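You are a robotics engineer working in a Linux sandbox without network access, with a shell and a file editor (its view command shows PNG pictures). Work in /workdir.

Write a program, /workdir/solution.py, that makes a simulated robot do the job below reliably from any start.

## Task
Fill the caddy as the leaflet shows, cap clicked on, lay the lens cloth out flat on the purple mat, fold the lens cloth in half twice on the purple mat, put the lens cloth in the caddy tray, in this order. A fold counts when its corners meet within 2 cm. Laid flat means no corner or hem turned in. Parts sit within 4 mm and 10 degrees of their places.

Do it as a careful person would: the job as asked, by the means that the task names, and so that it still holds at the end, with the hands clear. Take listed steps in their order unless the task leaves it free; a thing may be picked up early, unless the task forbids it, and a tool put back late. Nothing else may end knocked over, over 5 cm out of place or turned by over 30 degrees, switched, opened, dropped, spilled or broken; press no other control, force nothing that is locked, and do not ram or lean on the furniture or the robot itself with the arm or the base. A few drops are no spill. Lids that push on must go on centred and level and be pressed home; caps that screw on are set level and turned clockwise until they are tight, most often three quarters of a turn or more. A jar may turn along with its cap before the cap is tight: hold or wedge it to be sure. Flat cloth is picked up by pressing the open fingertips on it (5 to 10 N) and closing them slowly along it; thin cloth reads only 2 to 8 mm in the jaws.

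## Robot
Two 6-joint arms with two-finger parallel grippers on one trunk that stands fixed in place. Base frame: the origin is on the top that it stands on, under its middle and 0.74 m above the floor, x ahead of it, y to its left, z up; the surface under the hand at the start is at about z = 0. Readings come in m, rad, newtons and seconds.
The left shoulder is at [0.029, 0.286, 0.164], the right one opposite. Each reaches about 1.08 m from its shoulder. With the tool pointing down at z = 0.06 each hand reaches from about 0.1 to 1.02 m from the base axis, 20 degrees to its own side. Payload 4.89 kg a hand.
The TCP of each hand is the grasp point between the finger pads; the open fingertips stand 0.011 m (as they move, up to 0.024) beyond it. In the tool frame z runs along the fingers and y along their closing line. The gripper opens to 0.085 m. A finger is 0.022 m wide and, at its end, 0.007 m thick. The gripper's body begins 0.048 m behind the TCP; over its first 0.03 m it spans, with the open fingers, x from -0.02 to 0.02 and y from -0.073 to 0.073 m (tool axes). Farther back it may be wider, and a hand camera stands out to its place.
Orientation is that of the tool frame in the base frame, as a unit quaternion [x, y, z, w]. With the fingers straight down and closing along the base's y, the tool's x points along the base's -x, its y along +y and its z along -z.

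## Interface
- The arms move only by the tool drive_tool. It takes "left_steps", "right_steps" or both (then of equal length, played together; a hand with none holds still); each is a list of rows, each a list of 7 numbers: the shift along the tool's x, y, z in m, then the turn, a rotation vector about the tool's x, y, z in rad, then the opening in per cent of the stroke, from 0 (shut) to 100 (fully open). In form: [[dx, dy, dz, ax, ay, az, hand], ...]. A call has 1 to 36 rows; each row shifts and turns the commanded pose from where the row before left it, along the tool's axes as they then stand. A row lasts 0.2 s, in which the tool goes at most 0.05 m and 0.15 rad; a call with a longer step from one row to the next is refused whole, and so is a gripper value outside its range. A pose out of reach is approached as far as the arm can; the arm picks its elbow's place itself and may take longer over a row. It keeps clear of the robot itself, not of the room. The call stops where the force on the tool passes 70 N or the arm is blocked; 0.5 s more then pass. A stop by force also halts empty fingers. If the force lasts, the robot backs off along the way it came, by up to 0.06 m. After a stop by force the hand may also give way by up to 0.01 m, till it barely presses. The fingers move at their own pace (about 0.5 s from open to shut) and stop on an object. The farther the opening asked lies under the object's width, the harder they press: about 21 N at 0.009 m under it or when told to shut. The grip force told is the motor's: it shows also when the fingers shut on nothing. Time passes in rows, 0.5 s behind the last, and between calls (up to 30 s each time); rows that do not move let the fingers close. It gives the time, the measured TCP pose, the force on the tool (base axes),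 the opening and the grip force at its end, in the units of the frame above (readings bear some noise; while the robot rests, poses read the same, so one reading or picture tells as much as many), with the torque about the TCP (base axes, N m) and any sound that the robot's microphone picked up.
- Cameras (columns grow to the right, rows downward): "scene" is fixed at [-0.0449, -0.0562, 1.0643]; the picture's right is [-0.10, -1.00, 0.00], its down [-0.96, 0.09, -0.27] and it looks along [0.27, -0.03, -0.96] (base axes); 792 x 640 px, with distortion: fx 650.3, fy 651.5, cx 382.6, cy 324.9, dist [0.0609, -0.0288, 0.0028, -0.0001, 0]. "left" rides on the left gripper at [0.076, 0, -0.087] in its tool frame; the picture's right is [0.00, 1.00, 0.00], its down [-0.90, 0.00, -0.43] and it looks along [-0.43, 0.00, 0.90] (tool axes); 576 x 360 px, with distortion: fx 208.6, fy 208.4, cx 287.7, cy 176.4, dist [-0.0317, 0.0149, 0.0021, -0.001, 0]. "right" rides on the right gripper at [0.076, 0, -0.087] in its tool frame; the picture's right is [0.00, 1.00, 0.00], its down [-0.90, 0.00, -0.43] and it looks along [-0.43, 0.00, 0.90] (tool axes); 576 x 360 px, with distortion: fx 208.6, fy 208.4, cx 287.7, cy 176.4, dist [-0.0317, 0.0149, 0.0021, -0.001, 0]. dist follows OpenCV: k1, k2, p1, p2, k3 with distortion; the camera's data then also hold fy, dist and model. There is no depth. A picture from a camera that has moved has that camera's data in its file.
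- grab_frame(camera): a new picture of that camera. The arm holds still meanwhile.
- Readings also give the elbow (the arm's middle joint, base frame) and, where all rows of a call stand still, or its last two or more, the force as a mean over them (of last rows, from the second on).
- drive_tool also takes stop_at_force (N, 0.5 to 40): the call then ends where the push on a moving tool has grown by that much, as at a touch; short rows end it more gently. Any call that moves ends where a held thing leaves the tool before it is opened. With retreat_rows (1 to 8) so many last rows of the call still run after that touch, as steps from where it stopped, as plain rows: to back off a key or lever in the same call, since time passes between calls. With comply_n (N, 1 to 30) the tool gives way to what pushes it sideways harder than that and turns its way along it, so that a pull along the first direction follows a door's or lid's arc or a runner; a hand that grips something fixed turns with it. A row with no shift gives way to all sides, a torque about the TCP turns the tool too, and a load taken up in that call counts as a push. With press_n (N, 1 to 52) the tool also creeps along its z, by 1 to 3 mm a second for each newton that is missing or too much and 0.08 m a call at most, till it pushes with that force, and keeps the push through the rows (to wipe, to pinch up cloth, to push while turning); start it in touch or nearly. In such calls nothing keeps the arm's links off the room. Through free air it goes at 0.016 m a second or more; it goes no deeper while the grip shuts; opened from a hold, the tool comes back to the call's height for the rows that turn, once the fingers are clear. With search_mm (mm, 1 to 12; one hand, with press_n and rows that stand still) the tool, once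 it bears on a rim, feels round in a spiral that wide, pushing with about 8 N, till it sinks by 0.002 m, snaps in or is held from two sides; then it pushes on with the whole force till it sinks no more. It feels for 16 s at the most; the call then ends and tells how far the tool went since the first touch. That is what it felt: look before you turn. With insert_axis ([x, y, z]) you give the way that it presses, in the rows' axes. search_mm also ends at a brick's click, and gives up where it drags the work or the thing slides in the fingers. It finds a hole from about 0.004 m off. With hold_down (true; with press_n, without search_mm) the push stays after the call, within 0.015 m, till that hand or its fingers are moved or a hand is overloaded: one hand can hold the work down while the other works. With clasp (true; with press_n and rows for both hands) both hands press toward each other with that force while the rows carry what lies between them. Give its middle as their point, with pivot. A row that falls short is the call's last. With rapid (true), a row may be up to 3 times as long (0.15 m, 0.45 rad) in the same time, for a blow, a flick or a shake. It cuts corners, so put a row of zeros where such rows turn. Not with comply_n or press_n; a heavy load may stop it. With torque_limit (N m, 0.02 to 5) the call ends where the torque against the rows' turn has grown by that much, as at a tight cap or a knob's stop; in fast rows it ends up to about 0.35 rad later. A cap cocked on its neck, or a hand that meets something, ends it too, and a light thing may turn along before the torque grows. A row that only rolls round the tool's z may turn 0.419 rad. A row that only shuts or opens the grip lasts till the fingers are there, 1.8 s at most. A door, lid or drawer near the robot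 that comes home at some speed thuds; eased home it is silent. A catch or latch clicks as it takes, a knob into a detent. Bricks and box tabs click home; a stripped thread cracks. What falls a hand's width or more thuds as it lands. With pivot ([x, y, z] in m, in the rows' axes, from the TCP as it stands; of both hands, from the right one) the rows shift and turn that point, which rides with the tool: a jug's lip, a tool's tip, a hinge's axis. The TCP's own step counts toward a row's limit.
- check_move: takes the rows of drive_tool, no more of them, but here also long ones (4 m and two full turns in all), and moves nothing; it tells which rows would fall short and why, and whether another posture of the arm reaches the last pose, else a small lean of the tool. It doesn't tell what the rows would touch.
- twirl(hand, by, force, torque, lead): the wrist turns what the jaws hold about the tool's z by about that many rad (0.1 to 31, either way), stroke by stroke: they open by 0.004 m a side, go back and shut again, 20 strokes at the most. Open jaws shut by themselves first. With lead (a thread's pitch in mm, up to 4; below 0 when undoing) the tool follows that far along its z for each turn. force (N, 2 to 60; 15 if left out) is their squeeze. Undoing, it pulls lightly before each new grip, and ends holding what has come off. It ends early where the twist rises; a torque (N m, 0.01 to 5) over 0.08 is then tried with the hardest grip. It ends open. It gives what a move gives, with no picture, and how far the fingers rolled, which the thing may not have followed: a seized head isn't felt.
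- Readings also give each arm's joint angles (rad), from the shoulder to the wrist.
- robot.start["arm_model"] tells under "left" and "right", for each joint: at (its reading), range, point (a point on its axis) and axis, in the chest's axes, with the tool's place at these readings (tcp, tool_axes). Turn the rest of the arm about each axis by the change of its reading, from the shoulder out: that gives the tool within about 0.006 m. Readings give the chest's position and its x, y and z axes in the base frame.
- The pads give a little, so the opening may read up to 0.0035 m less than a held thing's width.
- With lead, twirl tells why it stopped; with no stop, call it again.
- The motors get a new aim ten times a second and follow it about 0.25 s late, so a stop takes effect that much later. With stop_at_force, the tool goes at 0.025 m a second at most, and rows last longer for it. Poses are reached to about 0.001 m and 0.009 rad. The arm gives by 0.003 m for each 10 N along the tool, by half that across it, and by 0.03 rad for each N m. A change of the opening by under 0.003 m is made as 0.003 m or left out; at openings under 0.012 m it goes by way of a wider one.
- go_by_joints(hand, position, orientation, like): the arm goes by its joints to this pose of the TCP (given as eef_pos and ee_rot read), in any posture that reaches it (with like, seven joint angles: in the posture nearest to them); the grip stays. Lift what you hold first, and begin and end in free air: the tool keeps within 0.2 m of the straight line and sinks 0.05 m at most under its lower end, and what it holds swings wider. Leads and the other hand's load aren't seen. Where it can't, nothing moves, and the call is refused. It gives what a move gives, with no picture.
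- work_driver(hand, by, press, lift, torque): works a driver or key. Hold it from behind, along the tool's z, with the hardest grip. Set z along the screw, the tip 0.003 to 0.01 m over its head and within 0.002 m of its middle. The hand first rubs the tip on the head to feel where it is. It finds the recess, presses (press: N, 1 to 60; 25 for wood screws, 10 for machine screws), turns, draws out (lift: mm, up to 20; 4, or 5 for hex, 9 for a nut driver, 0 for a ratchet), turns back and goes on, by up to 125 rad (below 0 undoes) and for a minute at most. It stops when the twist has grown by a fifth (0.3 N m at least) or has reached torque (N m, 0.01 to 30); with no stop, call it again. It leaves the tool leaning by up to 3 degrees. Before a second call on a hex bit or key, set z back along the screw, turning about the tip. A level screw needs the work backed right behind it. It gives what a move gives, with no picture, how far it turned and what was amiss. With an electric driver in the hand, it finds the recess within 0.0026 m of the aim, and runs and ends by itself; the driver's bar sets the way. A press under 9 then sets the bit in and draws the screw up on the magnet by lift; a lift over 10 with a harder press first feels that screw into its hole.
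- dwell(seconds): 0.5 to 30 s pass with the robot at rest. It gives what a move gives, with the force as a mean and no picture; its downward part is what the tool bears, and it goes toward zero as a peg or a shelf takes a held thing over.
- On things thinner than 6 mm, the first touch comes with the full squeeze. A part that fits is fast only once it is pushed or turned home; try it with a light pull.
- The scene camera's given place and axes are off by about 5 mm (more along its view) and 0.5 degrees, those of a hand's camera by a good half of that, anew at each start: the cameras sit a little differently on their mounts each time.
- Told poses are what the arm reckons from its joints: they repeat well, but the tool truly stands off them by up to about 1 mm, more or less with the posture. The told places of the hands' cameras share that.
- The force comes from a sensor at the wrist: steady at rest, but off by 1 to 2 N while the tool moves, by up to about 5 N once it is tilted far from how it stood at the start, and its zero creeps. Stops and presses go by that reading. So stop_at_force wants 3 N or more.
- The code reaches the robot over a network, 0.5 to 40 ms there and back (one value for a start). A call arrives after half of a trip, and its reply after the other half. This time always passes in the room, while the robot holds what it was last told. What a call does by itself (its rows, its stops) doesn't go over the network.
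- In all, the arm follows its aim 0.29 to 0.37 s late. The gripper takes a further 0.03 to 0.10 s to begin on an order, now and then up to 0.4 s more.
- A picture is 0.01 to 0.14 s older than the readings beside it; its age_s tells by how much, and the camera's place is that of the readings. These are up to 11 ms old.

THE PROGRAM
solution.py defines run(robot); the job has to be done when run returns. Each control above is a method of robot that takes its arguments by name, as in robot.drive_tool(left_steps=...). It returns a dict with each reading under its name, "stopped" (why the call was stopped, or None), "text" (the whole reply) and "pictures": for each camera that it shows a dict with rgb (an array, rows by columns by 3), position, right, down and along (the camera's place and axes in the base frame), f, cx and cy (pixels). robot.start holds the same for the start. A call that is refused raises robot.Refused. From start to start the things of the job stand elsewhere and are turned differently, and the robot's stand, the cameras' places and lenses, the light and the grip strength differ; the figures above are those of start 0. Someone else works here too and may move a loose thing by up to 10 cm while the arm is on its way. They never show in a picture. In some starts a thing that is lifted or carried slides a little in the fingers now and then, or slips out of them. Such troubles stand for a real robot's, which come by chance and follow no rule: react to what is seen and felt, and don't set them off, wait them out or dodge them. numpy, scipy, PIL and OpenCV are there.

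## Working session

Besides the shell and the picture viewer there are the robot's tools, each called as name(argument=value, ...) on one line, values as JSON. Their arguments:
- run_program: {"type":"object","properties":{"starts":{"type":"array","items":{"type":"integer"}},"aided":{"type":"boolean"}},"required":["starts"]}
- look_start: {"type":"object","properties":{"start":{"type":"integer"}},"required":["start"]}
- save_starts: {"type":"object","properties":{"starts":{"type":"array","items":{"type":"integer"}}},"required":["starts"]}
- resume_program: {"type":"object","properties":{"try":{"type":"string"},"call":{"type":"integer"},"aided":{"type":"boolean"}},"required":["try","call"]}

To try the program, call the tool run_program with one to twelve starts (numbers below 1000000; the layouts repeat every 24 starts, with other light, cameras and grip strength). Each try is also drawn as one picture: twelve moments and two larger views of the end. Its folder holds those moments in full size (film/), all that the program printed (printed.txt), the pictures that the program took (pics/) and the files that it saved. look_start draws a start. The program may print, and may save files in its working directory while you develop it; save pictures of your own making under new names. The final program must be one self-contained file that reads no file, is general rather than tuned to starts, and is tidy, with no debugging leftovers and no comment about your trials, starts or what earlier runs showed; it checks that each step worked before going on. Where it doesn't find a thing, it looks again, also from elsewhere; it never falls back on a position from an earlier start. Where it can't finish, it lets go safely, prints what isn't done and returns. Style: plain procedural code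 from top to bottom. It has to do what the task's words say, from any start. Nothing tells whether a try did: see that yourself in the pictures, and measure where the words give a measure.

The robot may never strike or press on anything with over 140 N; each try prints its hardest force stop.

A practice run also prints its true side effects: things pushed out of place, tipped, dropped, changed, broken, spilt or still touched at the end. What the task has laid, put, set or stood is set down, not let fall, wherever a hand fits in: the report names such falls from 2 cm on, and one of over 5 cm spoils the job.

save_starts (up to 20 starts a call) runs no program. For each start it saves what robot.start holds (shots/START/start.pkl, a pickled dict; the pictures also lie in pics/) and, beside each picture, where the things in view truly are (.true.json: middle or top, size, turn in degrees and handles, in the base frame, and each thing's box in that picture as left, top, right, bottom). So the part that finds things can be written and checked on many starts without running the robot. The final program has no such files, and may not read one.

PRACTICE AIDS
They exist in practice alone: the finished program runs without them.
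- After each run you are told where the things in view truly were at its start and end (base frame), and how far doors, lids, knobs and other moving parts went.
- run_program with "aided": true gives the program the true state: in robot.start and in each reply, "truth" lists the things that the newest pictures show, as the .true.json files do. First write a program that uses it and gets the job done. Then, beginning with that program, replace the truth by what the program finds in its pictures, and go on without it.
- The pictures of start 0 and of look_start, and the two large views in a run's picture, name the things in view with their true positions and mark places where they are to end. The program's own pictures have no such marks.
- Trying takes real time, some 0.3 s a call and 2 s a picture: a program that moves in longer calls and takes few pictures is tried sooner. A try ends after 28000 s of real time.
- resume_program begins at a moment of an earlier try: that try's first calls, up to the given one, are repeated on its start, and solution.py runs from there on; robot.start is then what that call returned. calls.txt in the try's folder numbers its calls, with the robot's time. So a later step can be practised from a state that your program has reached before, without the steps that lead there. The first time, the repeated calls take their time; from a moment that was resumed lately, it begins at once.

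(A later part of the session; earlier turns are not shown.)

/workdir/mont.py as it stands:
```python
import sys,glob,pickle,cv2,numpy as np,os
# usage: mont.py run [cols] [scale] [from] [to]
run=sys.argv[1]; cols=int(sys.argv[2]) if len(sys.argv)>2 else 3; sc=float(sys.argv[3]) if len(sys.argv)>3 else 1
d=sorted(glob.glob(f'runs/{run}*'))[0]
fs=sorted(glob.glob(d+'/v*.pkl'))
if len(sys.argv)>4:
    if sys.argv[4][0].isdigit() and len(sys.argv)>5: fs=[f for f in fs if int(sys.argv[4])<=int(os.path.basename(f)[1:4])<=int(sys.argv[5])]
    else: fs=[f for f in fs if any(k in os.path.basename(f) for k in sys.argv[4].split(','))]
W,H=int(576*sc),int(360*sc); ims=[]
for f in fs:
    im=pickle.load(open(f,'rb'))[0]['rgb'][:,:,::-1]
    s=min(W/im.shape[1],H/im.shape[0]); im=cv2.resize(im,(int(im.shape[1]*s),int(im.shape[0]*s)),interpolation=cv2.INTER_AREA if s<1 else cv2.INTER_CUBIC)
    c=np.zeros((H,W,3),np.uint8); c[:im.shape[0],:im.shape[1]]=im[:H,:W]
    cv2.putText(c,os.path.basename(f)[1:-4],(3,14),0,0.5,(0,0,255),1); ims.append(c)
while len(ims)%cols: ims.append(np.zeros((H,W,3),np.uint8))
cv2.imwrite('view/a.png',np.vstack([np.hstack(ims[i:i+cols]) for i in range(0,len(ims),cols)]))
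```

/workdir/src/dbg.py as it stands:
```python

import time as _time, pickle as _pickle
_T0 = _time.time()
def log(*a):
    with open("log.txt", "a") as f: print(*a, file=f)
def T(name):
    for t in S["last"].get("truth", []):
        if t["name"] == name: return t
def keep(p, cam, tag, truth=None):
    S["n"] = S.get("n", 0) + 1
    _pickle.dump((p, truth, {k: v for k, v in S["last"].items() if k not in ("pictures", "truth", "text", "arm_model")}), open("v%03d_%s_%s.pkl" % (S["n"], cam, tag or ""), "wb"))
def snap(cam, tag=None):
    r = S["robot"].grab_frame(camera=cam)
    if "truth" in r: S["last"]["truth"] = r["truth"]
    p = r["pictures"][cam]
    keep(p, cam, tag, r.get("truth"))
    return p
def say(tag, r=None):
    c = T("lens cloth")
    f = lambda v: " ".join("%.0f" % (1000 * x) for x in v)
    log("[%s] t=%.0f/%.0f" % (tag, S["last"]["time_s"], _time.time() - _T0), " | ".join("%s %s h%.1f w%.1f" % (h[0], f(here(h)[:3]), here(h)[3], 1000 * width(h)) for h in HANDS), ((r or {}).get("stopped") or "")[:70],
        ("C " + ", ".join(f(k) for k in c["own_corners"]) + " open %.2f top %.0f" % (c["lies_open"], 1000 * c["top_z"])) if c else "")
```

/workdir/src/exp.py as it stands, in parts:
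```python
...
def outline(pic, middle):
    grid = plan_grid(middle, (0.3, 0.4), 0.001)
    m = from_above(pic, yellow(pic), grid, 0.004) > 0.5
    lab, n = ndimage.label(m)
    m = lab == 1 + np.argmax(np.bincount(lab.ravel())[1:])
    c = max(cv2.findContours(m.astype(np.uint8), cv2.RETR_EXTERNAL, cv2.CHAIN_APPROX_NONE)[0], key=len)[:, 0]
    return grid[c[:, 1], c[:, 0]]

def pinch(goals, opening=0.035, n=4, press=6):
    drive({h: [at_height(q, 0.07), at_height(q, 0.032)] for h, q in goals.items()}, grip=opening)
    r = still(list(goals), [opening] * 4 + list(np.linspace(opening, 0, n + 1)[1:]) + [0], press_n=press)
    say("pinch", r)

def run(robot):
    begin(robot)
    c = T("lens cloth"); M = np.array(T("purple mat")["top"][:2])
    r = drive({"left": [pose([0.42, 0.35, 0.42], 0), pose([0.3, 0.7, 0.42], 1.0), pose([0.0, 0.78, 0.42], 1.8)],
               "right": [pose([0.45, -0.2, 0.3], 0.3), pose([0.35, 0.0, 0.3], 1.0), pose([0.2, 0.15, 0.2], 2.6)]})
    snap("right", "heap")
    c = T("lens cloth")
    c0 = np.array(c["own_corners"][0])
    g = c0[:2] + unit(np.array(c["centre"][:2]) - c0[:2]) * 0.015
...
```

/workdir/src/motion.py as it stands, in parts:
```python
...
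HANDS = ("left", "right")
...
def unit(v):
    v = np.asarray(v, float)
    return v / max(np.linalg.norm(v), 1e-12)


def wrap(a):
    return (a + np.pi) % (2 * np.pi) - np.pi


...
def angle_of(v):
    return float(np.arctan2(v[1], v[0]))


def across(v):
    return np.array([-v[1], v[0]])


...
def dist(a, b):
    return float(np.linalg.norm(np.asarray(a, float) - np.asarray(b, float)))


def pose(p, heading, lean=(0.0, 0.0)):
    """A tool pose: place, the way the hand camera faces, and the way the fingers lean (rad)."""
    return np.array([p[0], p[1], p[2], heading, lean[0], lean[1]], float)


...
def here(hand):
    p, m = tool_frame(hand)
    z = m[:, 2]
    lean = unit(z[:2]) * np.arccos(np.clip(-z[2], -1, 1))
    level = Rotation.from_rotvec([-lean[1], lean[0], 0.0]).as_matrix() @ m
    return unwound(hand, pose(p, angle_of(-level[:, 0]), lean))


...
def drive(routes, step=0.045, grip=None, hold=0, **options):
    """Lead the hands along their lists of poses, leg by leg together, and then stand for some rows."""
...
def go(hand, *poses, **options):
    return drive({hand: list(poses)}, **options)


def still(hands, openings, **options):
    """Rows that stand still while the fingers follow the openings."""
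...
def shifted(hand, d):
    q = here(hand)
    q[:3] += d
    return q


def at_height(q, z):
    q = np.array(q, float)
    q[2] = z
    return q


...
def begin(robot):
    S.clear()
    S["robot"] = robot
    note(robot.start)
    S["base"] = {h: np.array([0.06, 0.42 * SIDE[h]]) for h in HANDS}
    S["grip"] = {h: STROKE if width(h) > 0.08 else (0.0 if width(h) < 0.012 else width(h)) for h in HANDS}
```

```bash
cd /workdir; for d in $(ls -d runs/* | tail -3); do echo $d; cat $d/log.txt | cut -c1-200; python3 mont.py $(basename $d) 7 0.55; cp view/a.png view/r_$(basename $d).png; done; python3 -c "
import cv2,glob,numpy as np
cv2.imwrite('view/a.png',np.vstack([cv2.imread(f) for f in sorted(glob.glob('view/r_*.png'))[-3:]]))"; rm view/r_*
```

```text
runs/006_start0
[pinch] t=11/16 l 0 780 420 h1.8 w85.1 | r 92 198 26 h2.8 w2.5  C 110 191 1, 104 262 9, -64 255 1, -34 135 1 open 0.27 top 45
[lift] t=14/27 l 0 780 420 h1.8 w85.1 | r 201 110 459 h2.0 w2.5  C 209 93 433, 203 93 214, 263 127 118, 210 76 249 open 0.11 top 463
[over] t=17/35 l 351 650 401 h0.5 w85.1 | r 330 160 399 h1.6 w2.5  C 330 142 374, 303 162 152, 380 177 55, 311 140 185 open 0.11 top 403
[laid] t=21/46 l 350 651 401 h0.5 w85.1 | r 330 -239 90 h1.6 w2.5  C 329 -257 65, 314 -39 3, 383 94 3, 307 -61 3 open 0.32 top 94
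[look] t=25/57 l 329 180 220 h-1.6 w85.1 | r 330 -239 90 h1.6 w2.5  C 329 -258 64, 314 -39 3, 383 94 3, 307 -61 3 open 0.32 top 94
tip [0.387 0.09 ] P [0.36299431 0.03630167]
[pinch] t=35/89 l 365 36 29 h-1.6 w8.4 | r 330 -239 90 h1.6 w2.5  C 330 -258 64, 315 -38 4, 383 94 3, 307 -61 3 open 0.30 top 94
D 0.28380424591608916
[hang] t=38/100 l 450 123 328 h-1.6 w2.5 | r 450 -162 330 h1.6 w2.5  C 450 -181 304, 468 -60 95, 432 172 227, 454 13 186 open 0.17 top 334
[laid] t=42/113 l 209 122 36 h-1.6 w2.5 | r 210 -162 35 h1.6 w2.5  C 209 -180 10, 423 -57 3, 279 180 1, 306 11 10 open 0.63 top 40
[open] t=42/115 l 209 121 36 h-1.6 w40.5 | r 210 -162 36 h1.6 w2.5  C 209 -180 10, 423 -57 3, 280 180 1, 306 11 10 open 0.64 top 40
[look] t=44/120 l 331 161 249 h-1.6 w60.4 | r 210 -162 36 h1.6 w2.5  C 209 -180 10, 423 -57 3, 280 180 1, 306 11 10 open 0.64 top 40
runs/006_start5
[pinch] t=16/28 l -0 780 420 h1.8 w85.1 | r 58 203 27 h2.8 w3.2  C 66 200 7, 83 264 10, -80 273 1, -62 154 1 open 0.25 top 51
[lift] t=19/43 l -0 780 420 h1.8 w85.1 | r 199 110 458 h2.0 w3.2  C 202 103 437, 218 90 219, 267 96 132, 188 123 243 open 0.10 top 447
[over] t=22/51 l 350 650 399 h0.5 w85.1 | r 331 160 400 h1.6 w3.2  C 330 153 380, 323 144 159, 361 139 66, 306 183 186 open 0.09 top 390
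[laid] t=26/66 l 350 650 399 h0.5 w85.1 | r 330 -241 91 h1.6 w3.2  C 329 -248 71, 345 -55 3, 359 38 5, 268 -52 3 open 0.33 top 81
[look] t=30/78 l 332 179 221 h-1.6 w85.1 | r 330 -241 92 h1.6 w3.2  C 329 -248 71, 345 -55 3, 359 38 5, 268 -52 3 open 0.33 top 82
tip [0.383 0.036] P [0.35576772 0.00108621]
[pinch] t=35/93 l 356 1 29 h-1.6 w2.9 | r 330 -241 92 h1.6 w3.2  C 329 -248 71, 344 -55 3, 359 38 5, 268 -52 3 open 0.32 top 82
D 0.25087227826126984
[hang] t=38/106 l 451 104 327 h-1.6 w2.6 | r 451 -145 329 h1.6 w3.2  C 450 -152 309, 483 -66 94, 428 141 189, 456 39 199 open 0.18 top 319
[laid] t=42/122 l 210 104 35 h-1.6 w2.6 | r 211 -145 36 h1.6 w3.2  C 210 -153 15, 422 -80 3, 303 128 3, 315 43 3 open 0.57 top 32
[open] t=43/125 l 210 104 35 h-1.6 w40.3 | r 211 -145 36 h1.6 w3.2  C 210 -153 15, 422 -80 3, 304 127 3, 315 43 3 open 0.57 top 34
[look] t=45/132 l 329 160 250 h-1.6 w60.5 | r 211 -145 36 h1.6 w3.2  C 210 -153 15, 422 -80 3, 304 127 3, 315 43 3 open 0.57 top 34
runs/006_start8
[pinch] t=11/19 l -0 780 420 h1.8 w85.3 | r 131 216 26 h2.8 w8.7  C 128 214 9, 114 286 8, -13 198 1, 48 111 1 open 0.26 top 48
[lift] t=13/27 l -0 780 420 h1.8 w85.3 | r 131 218 232 h2.8 w8.1  C 125 217 215, 180 213 36, -9 196 1, 155 156 31 open 0.18 top 234
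[over] t=13/30 l -0 780 420 h1.8 w85.3 | r 132 218 232 h2.8 w8.1 stopped in row 1 (left hand): the arm was blocked (arm near the other  C 125 217 215, 167 190 35, -9 196 1, 161 167 30 open 0.17 top 23
[laid] t=18/43 l -0 780 420 h1.8 w85.3 | r 380 -190 90 h1.6 w4.0  C 379 -184 73, 282 -8 3, 140 14 5, 241 -69 3 open 0.36 top 89
[look] t=21/54 l 208 478 310 h-0.0 w85.3 | r 380 -190 90 h1.6 w4.0  C 379 -184 73, 282 -8 3, 140 14 5, 241 -69 3 open 0.36 top 89
tip [ 0.344 -0.005] P [ 0.356 -0.065]
[pinch] t=26/70 l 208 478 298 h-0.0 w0.0 | r 380 -190 90 h1.6 w4.0  C 379 -184 73, 282 -8 3, 140 14 5, 241 -69 3 open 0.36 top 89
D 0.7204249718048369
[hang] t=28/74 l 208 478 298 h-0.0 w0.0 | r 380 -203 112 h1.6 w4.0  C 379 -197 96, 295 -26 3, 154 4 5, 252 -87 3 open 0.35 top 111
[laid] t=28/82 l 208 478 298 h-0.0 w0.0 | r 391 -214 124 h1.6 w4.0  C 390 -208 107, 308 -46 3, 167 -11 4, 266 -107 3 open 0.35 top 123
[open] t=30/85 l 208 478 298 h-0.0 w40.0 | r 391 -214 124 h1.6 w4.0  C 390 -208 107, 308 -46 3, 167 -12 4, 266 -107 3 open 0.35 top 123
[look] t=33/94 l 379 209 250 h-1.6 w60.1 | r 391 -214 124 h1.6 w4.0  C 390 -208 107, 308 -46 3, 167 -12 4, 266 -107 3 open 0.35 top 123
```

View /workdir/view/a.png

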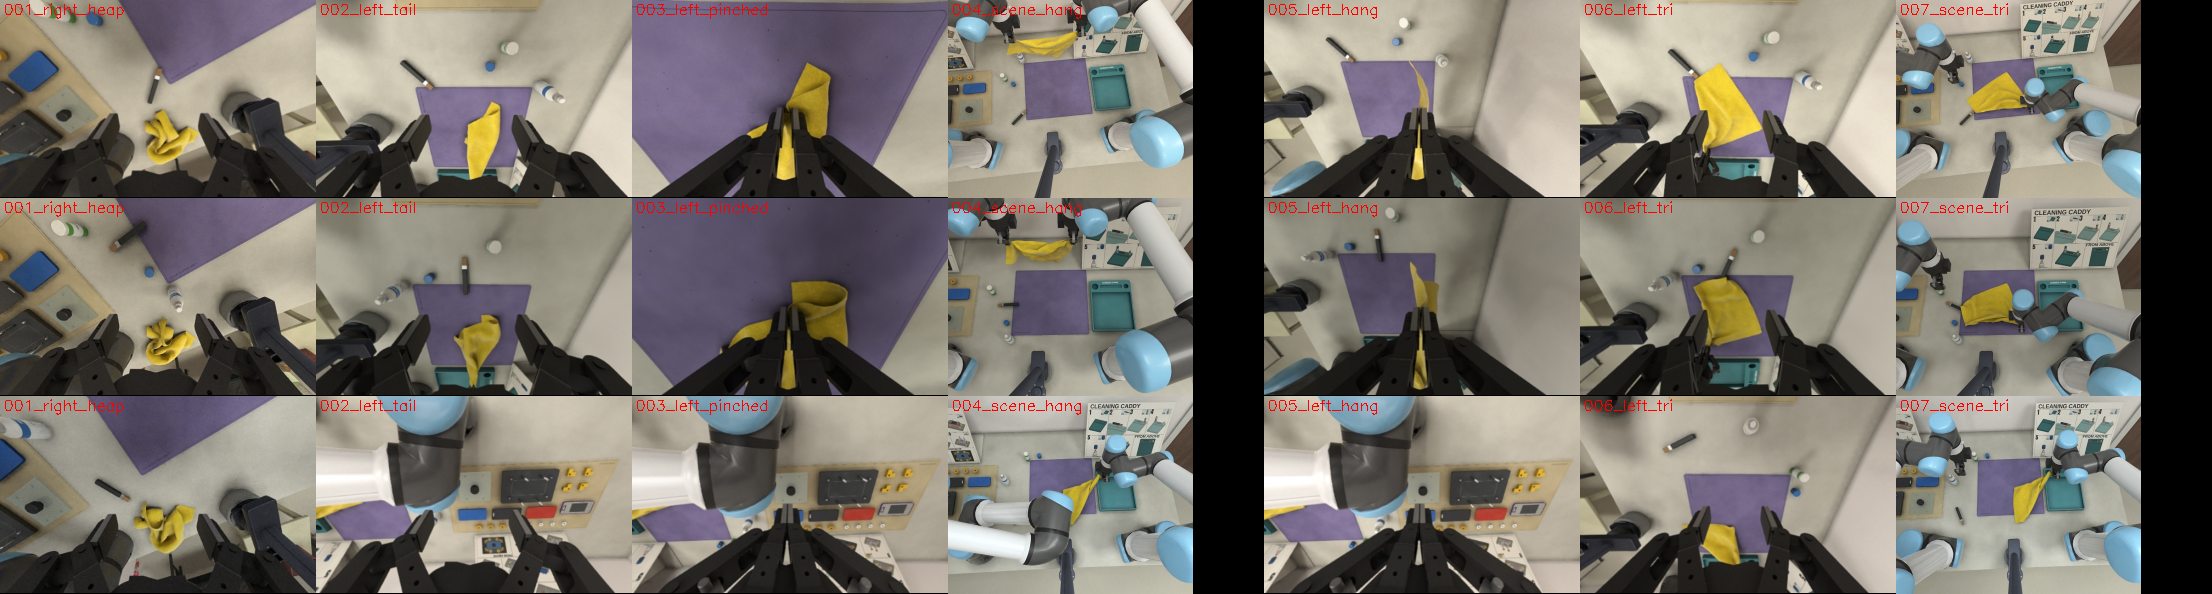

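```bash
cd /workdir
python3 - <<'E'
s=open('src/exp.py').read()
head=s[:s.index('def run(robot)')]
open('src/exp.py','w').write(head+'''
def corners():
    return np.array(T("lens cloth")["own_corners"])[:, :2]

def run2(*pairs, **k):
    return drive({"left": [p[0] for p in pairs], "right": [p[1] for p in pairs]}, **k)

def edge_goals(a, b, middle, e=0.012, f=0.016):
    u = unit(b - a); n = across(u) * np.sign(across(u) @ (middle - a))
    return {"left": pose([*(a + f * u + e * n), 0], angle_of(u)), "right": pose([*(b - f * u + e * n), 0], angle_of(-u))}

def look(M, tag):
    drive({"left": [pose([M[0] - 0.02, M[1] + 0.1, 0.3], -1.57)], "right": [pose([M[0], M[1] - 0.3, 0.3], 1.57)]}, grip=0.085)
    snap("left", tag); say(tag)

def run(robot):
    begin(robot)
    c = T("lens cloth"); M = np.array(T("purple mat")["top"][:2])
    r = drive({"left": [pose([0.48, 0.45, 0.42], 0.2), pose([0.3, 0.87, 0.42], 1.2), pose([-0.1, 0.92, 0.42], 2.1)],
               "right": [pose([0.45, -0.2, 0.3], 0.3), pose([0.35, 0.0, 0.3], 1.0), pose([0.2, 0.15, 0.2], 2.6)]})
    snap("right", "heap")
    c = T("lens cloth")
    c0 = np.array(c["own_corners"][0])
    g = c0[:2] + unit(np.array(c["centre"][:2]) - c0[:2]) * 0.015
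    pinch({"right": pose([*g, 0], 2.8)})
    r = go("right", at_height(here("right"), 0.2), pose([0.18, M[1] + 0.15, 0.46], 2.0)); say("lift", r)
    r = drive({"right": [pose([M[0], M[1] + 0.2, 0.46], 1.57), pose([M[0], M[1] + 0.2, 0.40], 1.57)],
               "left": [pose([0.3, 0.87, 0.42], 1.2), pose([0.45, 0.6, 0.42], 0.3)]}); say("over", r)
    r = go("right", pose([M[0], M[1] - 0.2, 0.09], 1.57), step=0.03); say("laid", r)
    r = go("left", pose([M[0], M[1] + 0.22, 0.22], -1.57), grip=0.085)
    pic = snap("left", "tail"); say("look")
    o = outline(pic, M)
    i = np.argmax(o[:, 1]); C = o[i]
    a, b = o[(i + 60) % len(o)], o[(i - 60) % len(o)]
    P = a + unit(b - a) * 0.008
    pinch({"left": pose([*P, 0], -1.57)})
    D = dist(here("left")[:3], here("right")[:3])
    def both(x, z, D, y=M[1]):
        return pose([x, y + D / 2, z], -1.57), pose([x, y - D / 2, z], 1.57)
    r = run2(both(M[0], 0.33, D), both(M[0] + 0.12, 0.33, D), hold=3); say("hang", r)
    r = run2(both(M[0] + 0.12, 0.24, D), both(M[0] - 0.12, 0.035, D), step=0.03); say("laid", r)
    r = still(HANDS, [0.04]); r = run2(both(M[0] - 0.12, 0.12, D + 0.04))
    look(M, "tri")
    K = corners(); mid = np.array(T("lens cloth")["centre"][:2])
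    far = 1 if K[1, 0] > K[3, 0] else 3
    a, b = K[2], K[far]
    if a[1] < b[1]: a, b = b, a
    pinch(edge_goals(a, b, mid))
    snap("left", "pinched")
    D = dist(here("left")[:3], here("right")[:3]); L = 0.28 + 0.256 - dist(a, b); log("D", D, "L", L)
    r = run2((at_height(here("left"), 0.15), at_height(here("right"), 0.15)), both(M[0] + 0.05, 0.35, D), both(M[0] + 0.15, 0.33, D), hold=3); say("hang", r)
    snap("scene", "hang")
    r = run2(both(M[0] + 0.15, L + 0.015, D), both(M[0] - L / 2 + 0.03, 0.03, D), step=0.03); say("laid", r)
    r = still(HANDS, [0.035]); say("open", r)
    r = run2(both(M[0] - L / 2 + 0.03, 0.12, D))
    look(M, "flat")
    K = corners(); mid = K.mean(0); order = np.argsort(K[:, 0])
    n1, n2 = sorted(K[order[:2]], key=lambda p: -p[1]); f1, f2 = sorted(K[order[2:]], key=lambda p: -p[1])
    g0 = edge_goals(f1, f2, mid); g1 = edge_goals(n1, n2, mid)
    pinch(g0)
    def arc(a, b, n=10, zend=0.032):
        out = []
        for t in np.linspace(0, 1, n + 1)[1:]:
            s = (1 - np.cos(np.pi * t)) / 2
            q = a + (b - a) * s; q[3] = a[3] + wrap(b[3] - a[3]) * s
            q[2] = 0.026 + (zend - 0.026) * t + 0.36 * dist(a[:2], b[:2]) * np.sin(np.pi * t)
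            out.append(q)
        return out
    r = drive({h: arc(g0[h], g1[h]) for h in HANDS}, step=0.025); say("folded", r)
    r = still(HANDS, [0.035]); say("open", r)
    drive({h: [shifted(h, [0, 0, 0.08])] for h in HANDS})
    look(M, "fold1")
    K = corners()
    side = sorted(K, key=lambda p: -p[1]); l = (side[0] + side[1]) / 2; rr = (side[2] + side[3]) / 2
    u = unit(rr - l); n = across(u)
    g0 = pose([*(l + u * 0.012 + n * 0.055), 0], angle_of(n)); g1 = pose([*(rr - u * 0.012 + n * 0.055), 0], angle_of(n))
    pinch({"left": g0})
    r = go("left", *arc(g0, g1, zend=0.036), step=0.025); say("folded", r)
    r = still(["left"], [0.035]); say("open", r)
    go("left", shifted("left", [0, 0, 0.08]))
    look(M, "fold2")
    snap("scene", "fold2")
''')
E
cat src/motion.py src/cam.py src/dbg.py src/exp.py > solution.py
cat > multi.sh <<'E'
#!/bin/bash
# multi.sh RUNPREFIX cols scale [filter...] : one montage of all starts of a run
p=$1; shift; rm -f view/r_*
for d in $(ls -d runs/${p}_* | sort -V); do python3 mont.py $(basename $d) "$@" 2>/dev/null && python3 -c "
import cv2
im=cv2.imread('view/a.png'); cv2.putText(im,'$(basename $d | cut -d_ -f2)',(3,40),0,0.7,(255,255,0),2); cv2.imwrite('view/r_$(basename $d).png',im)"; done
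python3 -c "
import cv2,glob,numpy as np
ims=[cv2.imread(f) for f in sorted(glob.glob('view/r_*.png'),key=lambda f:int(f.split('start')[-1][:-4].split('_')[0]))]
cv2.imwrite('view/a.png',np.vstack(ims))"
E
chmod +x multi.sh
```

```text
(no output)
```

run_program(starts=[0,8,12,13,10], aided=true)

```text
start 0: the program ran to its end; ended at 95 s after 42 calls; force stops 0; side effects: none; picture: runs/007_start0/film.png
truly, at the start (base frame, m): dust brush middle [0.181, 0.175, 0.007], turned -47.0 degrees; swab tube middle [0.405, 0.244, 0.036], turned -176.0 degrees; mist bottle middle [0.513, 0.146, 0.05], turned 71.0 degrees; mist bottle cap middle [0.371, 0.2, 0.013], turned 46.0 degrees; lens cloth middle [0.011, 0.238, 0.018], its own corners [[0.106, 0.191, 0.001], [0.103, 0.261, 0.008], [-0.064, 0.255, 0.001], [-0.033, 0.135, 0.001]], 28% lying open; purple mat top [0.33, -0.04, 0.002], turned -90.0 degrees; caddy tray top [0.272, -0.332, 0.004], turned -90.0 degrees; leaflet middle [0.592, -0.363, 0.133], turned -90.0 degrees; cleaning caddy middle [0.3, -0.332, 0.01], turned -90.0 degrees; thumb nut middle [0.435, 0.44, 0.009], turned -90.0 degrees; top pad middle [0.37, 0.415, 0.006], turned -90.0 degrees
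truly, at the end (base frame, m): dust brush middle [0.181, 0.175, 0.007], turned -47.0 degrees; swab tube middle [0.405, 0.244, 0.036], turned -176.0 degrees; mist bottle middle [0.513, 0.146, 0.05], turned 71.0 degrees; mist bottle cap middle [0.371, 0.2, 0.013], turned 46.0 degrees; lens cloth middle [0.362, -0.16, 0.015], its own corners [[0.428, -0.208, 0.019], [0.231, -0.178, 0.013], [0.421, -0.212, 0.01], [0.415, -0.077, 0.003]], 30% lying open; purple mat top [0.33, -0.04, 0.002], turned -90.0 degrees; caddy tray top [0.272, -0.334, 0.004], turned -90.0 degrees; cleaning caddy middle [0.3, -0.334, 0.01], turned -90.0 degrees; leaflet middle [0.592, -0.363, 0.133], turned -90.0 degrees

start 8: the program ran to its end; ended at 106 s after 42 calls; force stops 0; side effects: none; picture: runs/007_start8/film.png
truly, at the start (base frame, m): dust brush middle [0.219, 0.277, 0.007], turned -157.0 degrees; swab tube middle [0.55, 0.202, 0.036], turned 57.0 degrees; mist bottle middle [0.41, 0.315, 0.05], turned 62.0 degrees; mist bottle cap middle [0.568, 0.134, 0.013], turned 86.0 degrees; lens cloth middle [0.047, 0.223, 0.016], its own corners [[0.146, 0.215, 0.012], [0.112, 0.288, 0.007], [-0.013, 0.198, 0.001], [0.048, 0.111, 0.001]], 27% lying open; purple mat top [0.38, 0.01, 0.002], turned -90.0 degrees; caddy tray top [0.322, -0.282, 0.004], turned -90.0 degrees; leaflet middle [0.635, -0.342, 0.133], turned -92.0 degrees; thumb nut middle [0.485, 0.49, 0.009], turned -90.0 degrees; top pad middle [0.42, 0.465, 0.006], turned -90.0 degrees; cleaning caddy middle [0.35, -0.282, 0.01], turned -90.0 degrees; thumb nut middle [0.485, 0.542, 0.009], turned -90.0 degrees; pressure plate middle [0.295, 0.48, 0.02], turned -90.0 degrees
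truly, at the end (base frame, m): dust brush middle [0.219, 0.277, 0.007], turned -157.0 degrees; swab tube middle [0.55, 0.202, 0.036], turned 57.0 degrees; mist bottle middle [0.41, 0.315, 0.05], turned 62.0 degrees; mist bottle cap middle [0.567, 0.141, 0.013], turned 82.0 degrees; lens cloth middle [0.439, 0.087, 0.015], its own corners [[0.339, 0.063, 0.023], [0.516, 0.06, 0.003], [0.384, 0.04, 0.011], [0.475, 0.032, 0.003]], 22% lying open; purple mat top [0.38, 0.01, 0.002], turned -90.0 degrees; caddy tray top [0.322, -0.282, 0.004], turned -90.0 degrees; cleaning caddy middle [0.35, -0.282, 0.01], turned -90.0 degrees; leaflet middle [0.635, -0.342, 0.133], turned -92.0 degrees

start 12: the program ran to its end; ended at 95 s after 42 calls; force stops 0; side effects: none; picture: runs/007_start12/film.png
truly, at the start (base frame, m): dust brush middle [0.33, 0.215, 0.007], turned -163.0 degrees; swab tube middle [0.353, 0.292, 0.036], turned -127.0 degrees; mist bottle middle [0.603, 0.243, 0.05], turned 133.0 degrees; mist bottle cap middle [0.247, 0.24, 0.013], turned 25.0 degrees; lens cloth middle [0.089, 0.232, 0.018], its own corners [[0.174, 0.18, 0.001], [0.178, 0.26, 0.011], [0.015, 0.239, 0.001], [0.046, 0.127, 0.001]], 27% lying open; purple mat top [0.38, 0.01, 0.002], turned -90.0 degrees; caddy tray top [0.322, -0.282, 0.004], turned -90.0 degrees; leaflet middle [0.632, -0.279, 0.133], turned -96.0 degrees; cleaning caddy middle [0.35, -0.282, 0.01], turned -90.0 degrees; thumb nut middle [0.485, 0.49, 0.009], turned -90.0 degrees; top pad middle [0.42, 0.465, 0.006], turned -90.0 degrees; thumb nut middle [0.485, 0.542, 0.009], turned -90.0 degrees; thumb nut middle [0.485, 0.594, 0.009], turned -90.0 degrees; leaflet middle [0.637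, 0.68, 0.133], turned -90.0 degrees; new screen middle [0.42, 0.608, 0.01], turned -90.0 degrees; pressure plate middle [0.295, 0.48, 0.02], turned -90.0 degrees
truly, at the end (base frame, m): dust brush middle [0.328, 0.214, 0.007], turned -173.0 degrees; swab tube middle [0.353, 0.292, 0.036], turned -127.0 degrees; mist bottle middle [0.603, 0.243, 0.05], turned 133.0 degrees; mist bottle cap middle [0.247, 0.24, 0.013], turned 25.0 degrees; lens cloth middle [0.47, -0.089, 0.015], its own corners [[0.507, -0.144, 0.003], [0.397, -0.067, 0.006], [0.509, -0.169, 0.003], [0.433, -0.009, 0.003]], 24% lying open; purple mat top [0.38, 0.01, 0.002], turned -90.0 degrees; caddy tray top [0.322, -0.282, 0.004], turned -90.0 degrees; cleaning caddy middle [0.35, -0.282, 0.01], turned -90.0 degrees; leaflet middle [0.632, -0.279, 0.133], turned -96.0 degrees

start 13: the program ran to its end; ended at 94 s after 42 calls; force stops 0; side effects: none; picture: runs/007_start13/film.png
truly, at the start (base frame, m): dust brush middle [0.601, 0.299, 0.007], turned 33.0 degrees; swab tube middle [0.399, 0.284, 0.036], turned 16.0 degrees; mist bottle middle [0.251, 0.243, 0.05], turned 100.0 degrees; mist bottle cap middle [0.323, 0.232, 0.013], turned 168.0 degrees; lens cloth middle [0.09, 0.184, 0.017], its own corners [[0.184, 0.16, 0.006], [0.163, 0.239, 0.011], [0.002, 0.163, 0.001], [0.094, 0.082, 0.001]], 26% lying open; purple mat top [0.38, 0.01, 0.002], turned -90.0 degrees; caddy tray top [0.322, -0.282, 0.004], turned -90.0 degrees; leaflet middle [0.645, -0.35, 0.133], turned -90.0 degrees; thumb nut middle [0.485, 0.49, 0.009], turned -90.0 degrees; cleaning caddy middle [0.35, -0.282, 0.01], turned -90.0 degrees; thumb nut middle [0.485, 0.542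, 0.009], turned -90.0 degrees; top pad middle [0.42, 0.465, 0.006], turned -90.0 degrees; leaflet middle [0.637, 0.68, 0.133], turned -90.0 degrees; thumb nut middle [0.485, 0.594, 0.009], turned -90.0 degrees; new screen middle [0.42, 0.608, 0.01], turned -90.0 degrees; thumb nut middle [0.485, 0.646, 0.009], turned -90.0 degrees
truly, at the end (base frame, m): dust brush middle [0.601, 0.299, 0.007], turned 33.0 degrees; swab tube middle [0.399, 0.284, 0.036], turned 16.0 degrees; mist bottle middle [0.251, 0.243, 0.05], turned 100.0 degrees; mist bottle cap middle [0.323, 0.232, 0.013], turned 168.0 degrees; lens cloth middle [0.42, -0.104, 0.017], its own corners [[0.518, -0.106, 0.003], [0.277, -0.132, 0.012], [0.459, -0.204, 0.022], [0.447, -0.035, 0.029]], 30% lying open; purple mat top [0.38, 0.01, 0.002], turned -90.0 degrees; caddy tray top [0.322, -0.282, 0.004], turned -90.0 degrees; cleaning caddy middle [0.35, -0.282, 0.01], turned -90.0 degrees; leaflet middle [0.645, -0.35, 0.133], turned -90.0 degrees

start 10: the program crashed; ended at 0 s after 0 calls; force stops 0; side effects: none; picture: runs/007_start10/film.png
truly, at the start (base frame, m): dust brush middle [0.615, 0.185, 0.007], turned 131.0 degrees; swab tube middle [0.32, 0.305, 0.036], turned 143.0 degrees; mist bottle middle [0.422, 0.206, 0.05], turned 79.0 degrees; mist bottle cap middle [0.176, 0.265, 0.013], turned -167.0 degrees; lens cloth middle [0.047, 0.225, 0.019], its own corners [[0.138, 0.199, 0.004], [0.121, 0.267, 0.007], [-0.015, 0.2, 0.001], [0.035, 0.121, 0.001]], 24% lying open; caddy tray top [0.322, -0.282, 0.004], turned -90.0 degrees; leaflet middle [0.634, -0.342, 0.133], turned -93.0 degrees; thumb nut middle [0.485, 0.49, 0.009], turned -90.0 degrees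; leaflet middle [0.637, 0.68, 0.133], turned -90.0 degrees; cleaning caddy middle [0.35, -0.282, 0.01], turned -90.0 degrees; thumb nut middle [0.485, 0.542, 0.009], turned -90.0 degrees; top pad middle [0.42, 0.465, 0.006], turned -90.0 degrees; thumb nut middle [0.485, 0.594, 0.009], turned -90.0 degrees; thumb nut middle [0.485, 0.646, 0.009], turned -90.0 degrees; new screen middle [0.42, 0.608, 0.01], turned -90.0 degrees
truly, at the end (base frame, m): dust brush middle [0.615, 0.185, 0.007], turned 131.0 degrees; swab tube middle [0.32, 0.305, 0.036], turned 143.0 degrees; mist bottle middle [0.422, 0.206, 0.05], turned 79.0 degrees; mist bottle cap middle [0.176, 0.265, 0.013], turned -167.0 degrees; lens cloth middle [0.047, 0.225, 0.019], its own corners [[0.138, 0.199, 0.004], [0.121, 0.267, 0.007], [-0.015, 0.2, 0.001], [0.035, 0.121, 0.001]], 24% lying open; caddy tray top [0.322, -0.282, 0.004], turned -90.0 degrees; leaflet middle [0.634, -0.342, 0.133], turned -93.0 degrees; thumb nut middle [0.485, 0.49, 0.009], turned -90.0 degrees; leaflet middle [0.637, 0.68, 0.133], turned -90.0 degrees; cleaning caddy middle [0.35, -0.282, 0.01], turned -90.0 degrees; thumb nut middle [0.485, 0.542, 0.009], turned -90.0 degrees; top pad middle [0.42, 0.465, 0.006], turned -90.0 degrees; thumb nut middle [0.485, 0.594, 0.009], turned -90.0 degrees; thumb nut middle [0.485, 0.646, 0.009], turned -90.0 degrees; new screen middle [0.42, 0.608, 0.01], turned -90.0 degrees
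Traceback (most recent call last):
  File "solution.py", line 300, in run
    c = T("lens cloth"); M = np.array(T("purple mat")["top"][:2])
                                      ~~~~~~~~~~~~~~~^^^^^^^
TypeError: 'NoneType' object is not subscriptable
```

```bash
cd /workdir; for d in $(ls -d runs/007*); do echo $d; tail -n +8 $d/log.txt | sed -E 's/ h-?[0-9.]+//g' | cut -c1-170; done; ./multi.sh 007 7 0.55 tail,tri,pinched,hang,flat,fold1,left_fold2
```

```text
runs/007_start0
[laid] t=41/119 l 210 104 36 w2.5 | r 209 -183 36 w2.5  C 208 -201 11, 417 -74 3, 263 156 3, 316 -18 12 open 0.59 top 43
[tri] t=44/130 l 312 60 300 w85.1 | r 331 -340 300 w85.1  C 193 -208 3, 417 -74 3, 264 156 3, 317 -18 13 open 0.63 top 24
[pinch] t=58/164 l 262 135 28 w0.0 | r 399 -68 28 w2.9  C 194 -208 3, 406 -80 3, 266 154 3, 327 -19 14 open 0.63 top 21
D 0.24551199563361464 L 0.2597591630478941
[hang] t=61/177 l 480 84 328 w0.0 | r 479 -164 329 w2.5  C 501 -175 60, 480 -177 303, 463 -195 82, 376 -68 3 open 0.19 top 316
[laid] t=65/193 l 231 83 30 w0.0 | r 230 -164 29 w2.5  C 458 -178 22, 231 -177 5, 450 -162 3, 378 -72 3 open 0.31 top 50
[open] t=66/196 l 231 83 30 w34.8 | r 231 -164 29 w35.5  C 459 -178 21, 232 -178 10, 450 -162 3, 378 -72 3 open 0.32 top 49
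[flat] t=69/201 l 310 60 301 w85.1 | r 332 -340 300 w84.7  C 459 -178 21, 232 -178 10, 450 -162 3, 378 -72 3 open 0.32 top 49
[pinch] t=73/208 l 414 -124 108 w0.0 | r 416 -210 108 w0.0  C 459 -178 21, 232 -178 10, 450 -162 3, 378 -72 3 open 0.32 top 49
[folded] t=74/210 l 414 -124 108 w0.0 | r 416 -210 108 w0.0 stopped in row 1 (left hand): the arm was blocked (hand on the other a C 459 -178 21, 232 -178 10, 450 -162 3,
[open] t=75/211 l 414 -124 108 w34.8 | r 416 -210 108 w34.8  C 459 -178 21, 232 -178 10, 450 -162 3, 378 -72 3 open 0.32 top 49
[fold1] t=78/216 l 310 60 299 w85.1 | r 329 -340 301 w84.7  C 459 -178 21, 232 -178 10, 450 -162 3, 378 -72 3 open 0.32 top 49
[pinch] t=88/248 l 441 -164 30 w8.0 | r 329 -340 300 w84.7  C 460 -172 3, 233 -180 7, 446 -166 3, 380 -69 3 open 0.29 top 44
[folded] t=90/261 l 391 -211 34 w3.2 | r 329 -340 300 w84.7  C 406 -215 15, 231 -178 13, 394 -213 5, 415 -77 3 open 0.26 top 44
[open] t=91/265 l 391 -211 34 w34.8 | r 330 -340 300 w84.7  C 423 -199 21, 231 -178 13, 399 -211 8, 415 -77 3 open 0.28 top 48
[fold2] t=95/271 l 310 60 300 w84.7 | r 330 -340 300 w84.7  C 428 -208 19, 231 -178 13, 421 -212 10, 415 -77 3 open 0.30 top 54
runs/007_start10
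runs/007_start12
[laid] t=40/125 l 260 161 35 w2.4 | r 260 -140 35 w2.4  C 260 -156 10, 457 -14 3, 293 209 16, 395 24 3 open 0.59 top 45
[tri] t=44/135 l 361 110 300 w85.2 | r 381 -289 301 w85.2  C 243 -155 3, 457 -14 3, 295 206 18, 395 24 3 open 0.62 top 22
[pinch] t=50/149 l 295 187 28 w0.0 | r 438 -10 28 w2.4 stopped in row 9 (left hand): the held thing left the tool; the comman C 245 -156 3, 446 -21 3, 288 202 3, 395 24 5
D 0.2437025440983331 L 0.2627894584757023
[hang] t=54/164 l 530 131 330 w0.0 | r 531 -112 330 w2.4  C 555 -128 60, 531 -126 304, 567 -152 83, 434 -10 3 open 0.22 top 317
[laid] t=58/178 l 279 131 30 w0.0 | r 280 -113 30 w2.4  C 500 -136 3, 280 -127 5, 501 -163 6, 434 -9 3 open 0.37 top 39
[open] t=59/180 l 279 131 30 w34.8 | r 280 -113 30 w35.5  C 500 -136 3, 282 -128 10, 502 -163 6, 434 -9 3 open 0.37 top 38
[flat] t=62/187 l 361 109 300 w85.2 | r 381 -290 300 w84.8  C 500 -136 3, 278 -127 11, 502 -163 6, 434 -9 3 open 0.37 top 38
[pinch] t=67/193 l 450 -71 120 w0.0 | r 456 -192 125 w0.0  C 500 -136 3, 278 -127 11, 502 -163 6, 434 -9 3 open 0.37 top 38
[folded] t=68/195 l 454 -80 111 w0.0 | r 460 -187 115 w0.0 stopped in row 3 (left hand): the arm was blocked (hand on the other a C 500 -136 3, 278 -127 11, 502 -163 6, 4
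[open] t=70/197 l 454 -80 111 w34.8 | r 460 -188 115 w34.8  C 500 -136 3, 278 -127 11, 502 -163 6, 434 -9 3 open 0.37 top 38
[fold1] t=72/201 l 359 109 299 w85.2 | r 380 -289 300 w85.2  C 500 -136 3, 278 -127 11, 502 -163 6, 434 -9 3 open 0.37 top 38
[pinch] t=85/234 l 393 -26 28 w1.9 | r 380 -289 300 w85.2  C 499 -135 3, 278 -125 11, 494 -157 14, 433 -8 3 open 0.36 top 36
[folded] t=88/246 l 517 -95 32 w1.9 | r 380 -289 300 w85.2  C 507 -144 3, 398 -67 9, 509 -170 3, 434 -9 3 open 0.24 top 45
[open] t=89/250 l 517 -95 32 w34.8 | r 380 -289 300 w85.2  C 507 -144 3, 396 -68 6, 509 -169 3, 434 -9 3 open 0.24 top 47
[fold2] t=95/259 l 360 110 301 w85.2 | r 380 -291 300 w85.2  C 507 -144 3, 397 -67 6, 509 -169 3, 433 -9 3 open 0.24 top 47
runs/007_start13
[laid] t=42/141 l 260 128 37 w2.1 | r 261 -108 37 w2.3  C 248 -128 18, 457 1 3, 287 207 21, 324 70 3 open 0.53 top 54
[tri] t=47/156 l 360 110 301 w85.3 | r 381 -291 300 w85.3  C 244 -126 3, 457 1 3, 281 211 1, 324 70 3 open 0.56 top 48
[pinch] t=58/183 l 281 192 27 w0.0 | r 436 5 28 w2.3  C 242 -124 4, 446 -7 3, 283 214 1, 324 70 3 open 0.55 top 46
D 0.24349002032937614 L 0.26200000000000007
[hang] t=62/198 l 530 134 329 w0.0 | r 531 -113 328 w2.3  C 541 -124 60, 531 -128 303, 532 -163 93, 449 -21 3 open 0.22 top 316
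[laid] t=65/215 l 278 132 30 w0.0 | r 279 -111 30 w2.3  C 514 -102 3, 279 -126 6, 497 -161 3, 449 -21 3 open 0.34 top 36
[open] t=66/219 l 279 132 30 w34.8 | r 279 -111 30 w35.1  C 514 -102 3, 282 -130 10, 497 -161 3, 449 -21 3 open 0.35 top 33
[flat] t=70/228 l 360 110 300 w84.8 | r 380 -290 301 w85.3  C 514 -102 3, 277 -130 12, 497 -161 3, 449 -21 3 open 0.35 top 33
[pinch] t=75/233 l 455 -48 120 w0.0 | r 458 -187 122 w0.0  C 514 -102 3, 277 -130 12, 497 -161 3, 449 -21 3 open 0.35 top 33
[folded] t=76/236 l 467 -66 98 w0.0 | r 465 -176 102 w0.0 stopped in row 4 (left hand): the arm was blocked (hand on the other a C 514 -102 3, 277 -130 12, 497 -161 3, 44
[open] t=78/238 l 466 -65 98 w34.8 | r 465 -176 102 w34.8  C 514 -102 3, 277 -130 12, 497 -161 3, 449 -21 3 open 0.35 top 33
[fold1] t=80/243 l 360 109 300 w85.3 | r 380 -289 300 w85.3  C 514 -102 3, 277 -130 12, 497 -161 3, 449 -21 3 open 0.35 top 33
[pinch] t=86/258 l 509 -112 29 w2.3 | r 380 -289 301 w85.3  C 514 -102 3, 277 -133 11, 509 -154 3, 449 -21 3 open 0.33 top 30
[folded] t=89/269 l 435 -178 45 w2.3 | r 380 -289 301 w85.3  C 517 -106 4, 277 -132 12, 466 -199 28, 441 -47 35 open 0.29 top 48
[open] t=91/275 l 434 -179 46 w35.1 | r 380 -289 301 w85.3  C 518 -106 3, 277 -132 12, 468 -199 23, 447 -35 29 open 0.29 top 48
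[fold2] t=94/281 l 361 109 301 w85.3 | r 380 -289 299 w85.3  C 518 -106 3, 277 -132 12, 459 -204 22, 447 -35 29 open 0.30 top 47
runs/007_start8
[laid] t=43/159 l 260 146 36 w2.5 | r 261 -124 36 w4.0  C 260 -118 19, 410 55 3, 276 205 1, 438 12 14 open 0.47 top 34
[tri] t=48/167 l 360 109 300 w85.3 | r 380 -290 301 w85.3  C 251 -114 10, 410 54 3, 277 208 1, 438 12 14 open 0.49 top 30
[pinch] t=58/197 l 279 187 29 w1.9 | r 420 16 27 w0.0  C 252 -113 9, 410 54 3, 278 203 6, 443 13 8 open 0.49 top 29
D 0.22174257597493544 L 0.2823526069520919
[hang] t=60/204 l 278 188 129 w1.9 | r 420 16 129 w0.0 stopped in row 3 (right hand): the held thing left the tool; the comma C 251 -116 14, 409 55 3, 278 208 111, 435 51
[laid] t=65/229 l 269 120 31 w1.9 | r 268 -100 30 w0.0  C 333 73 13, 508 47 3, 260 142 15, 476 30 3 open 0.28 top 39
[open] t=67/238 l 269 120 33 w35.3 | r 269 -100 30 w34.7  C 334 73 14, 508 47 3, 277 144 5, 476 30 3 open 0.28 top 38
[flat] t=71/246 l 360 109 299 w85.3 | r 381 -290 300 w85.3  C 335 72 13, 508 47 3, 285 150 17, 476 30 3 open 0.28 top 38
[pinch] t=76/253 l 451 69 121 w0.0 | r 454 -54 121 w0.0  C 335 72 13, 508 47 3, 285 150 17, 476 30 3 open 0.28 top 38
[folded] t=77/256 l 455 67 111 w0.0 | r 457 -41 110 w0.0 stopped in row 3 (left hand): the arm was blocked (arm near the other  C 335 72 13, 508 47 3, 285 150 17, 476 30 
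[open] t=79/257 l 455 67 112 w34.7 | r 457 -41 111 w34.7  C 335 72 13, 508 47 3, 285 150 17, 476 30 3 open 0.28 top 38
[fold1] t=82/262 l 360 110 300 w84.9 | r 380 -290 300 w84.9  C 335 72 13, 508 47 3, 285 150 17, 476 30 3 open 0.28 top 38
[pinch] t=95/291 l 343 158 28 w1.9 | r 380 -290 300 w84.9  C 334 71 13, 505 56 3, 280 150 24, 474 33 3 open 0.29 top 36
[folded] t=98/306 l 500 94 33 w1.5 | r 380 -290 300 w84.9  C 338 63 22, 517 55 3, 383 50 15, 475 32 3 open 0.20 top 48
[open] t=100/310 l 500 94 32 w34.7 | r 380 -290 300 w84.9  C 339 63 22, 515 62 5, 385 42 9, 475 32 3 open 0.21 top 49
[fold2] t=106/318 l 360 110 301 w85.3 | r 380 -290 300 w84.9  C 339 63 23, 516 60 3, 384 40 11, 475 32 3 open 0.22 top 53tail: cannot open 'runs/007_start10/log.txt' for reading: No such file or directory
```

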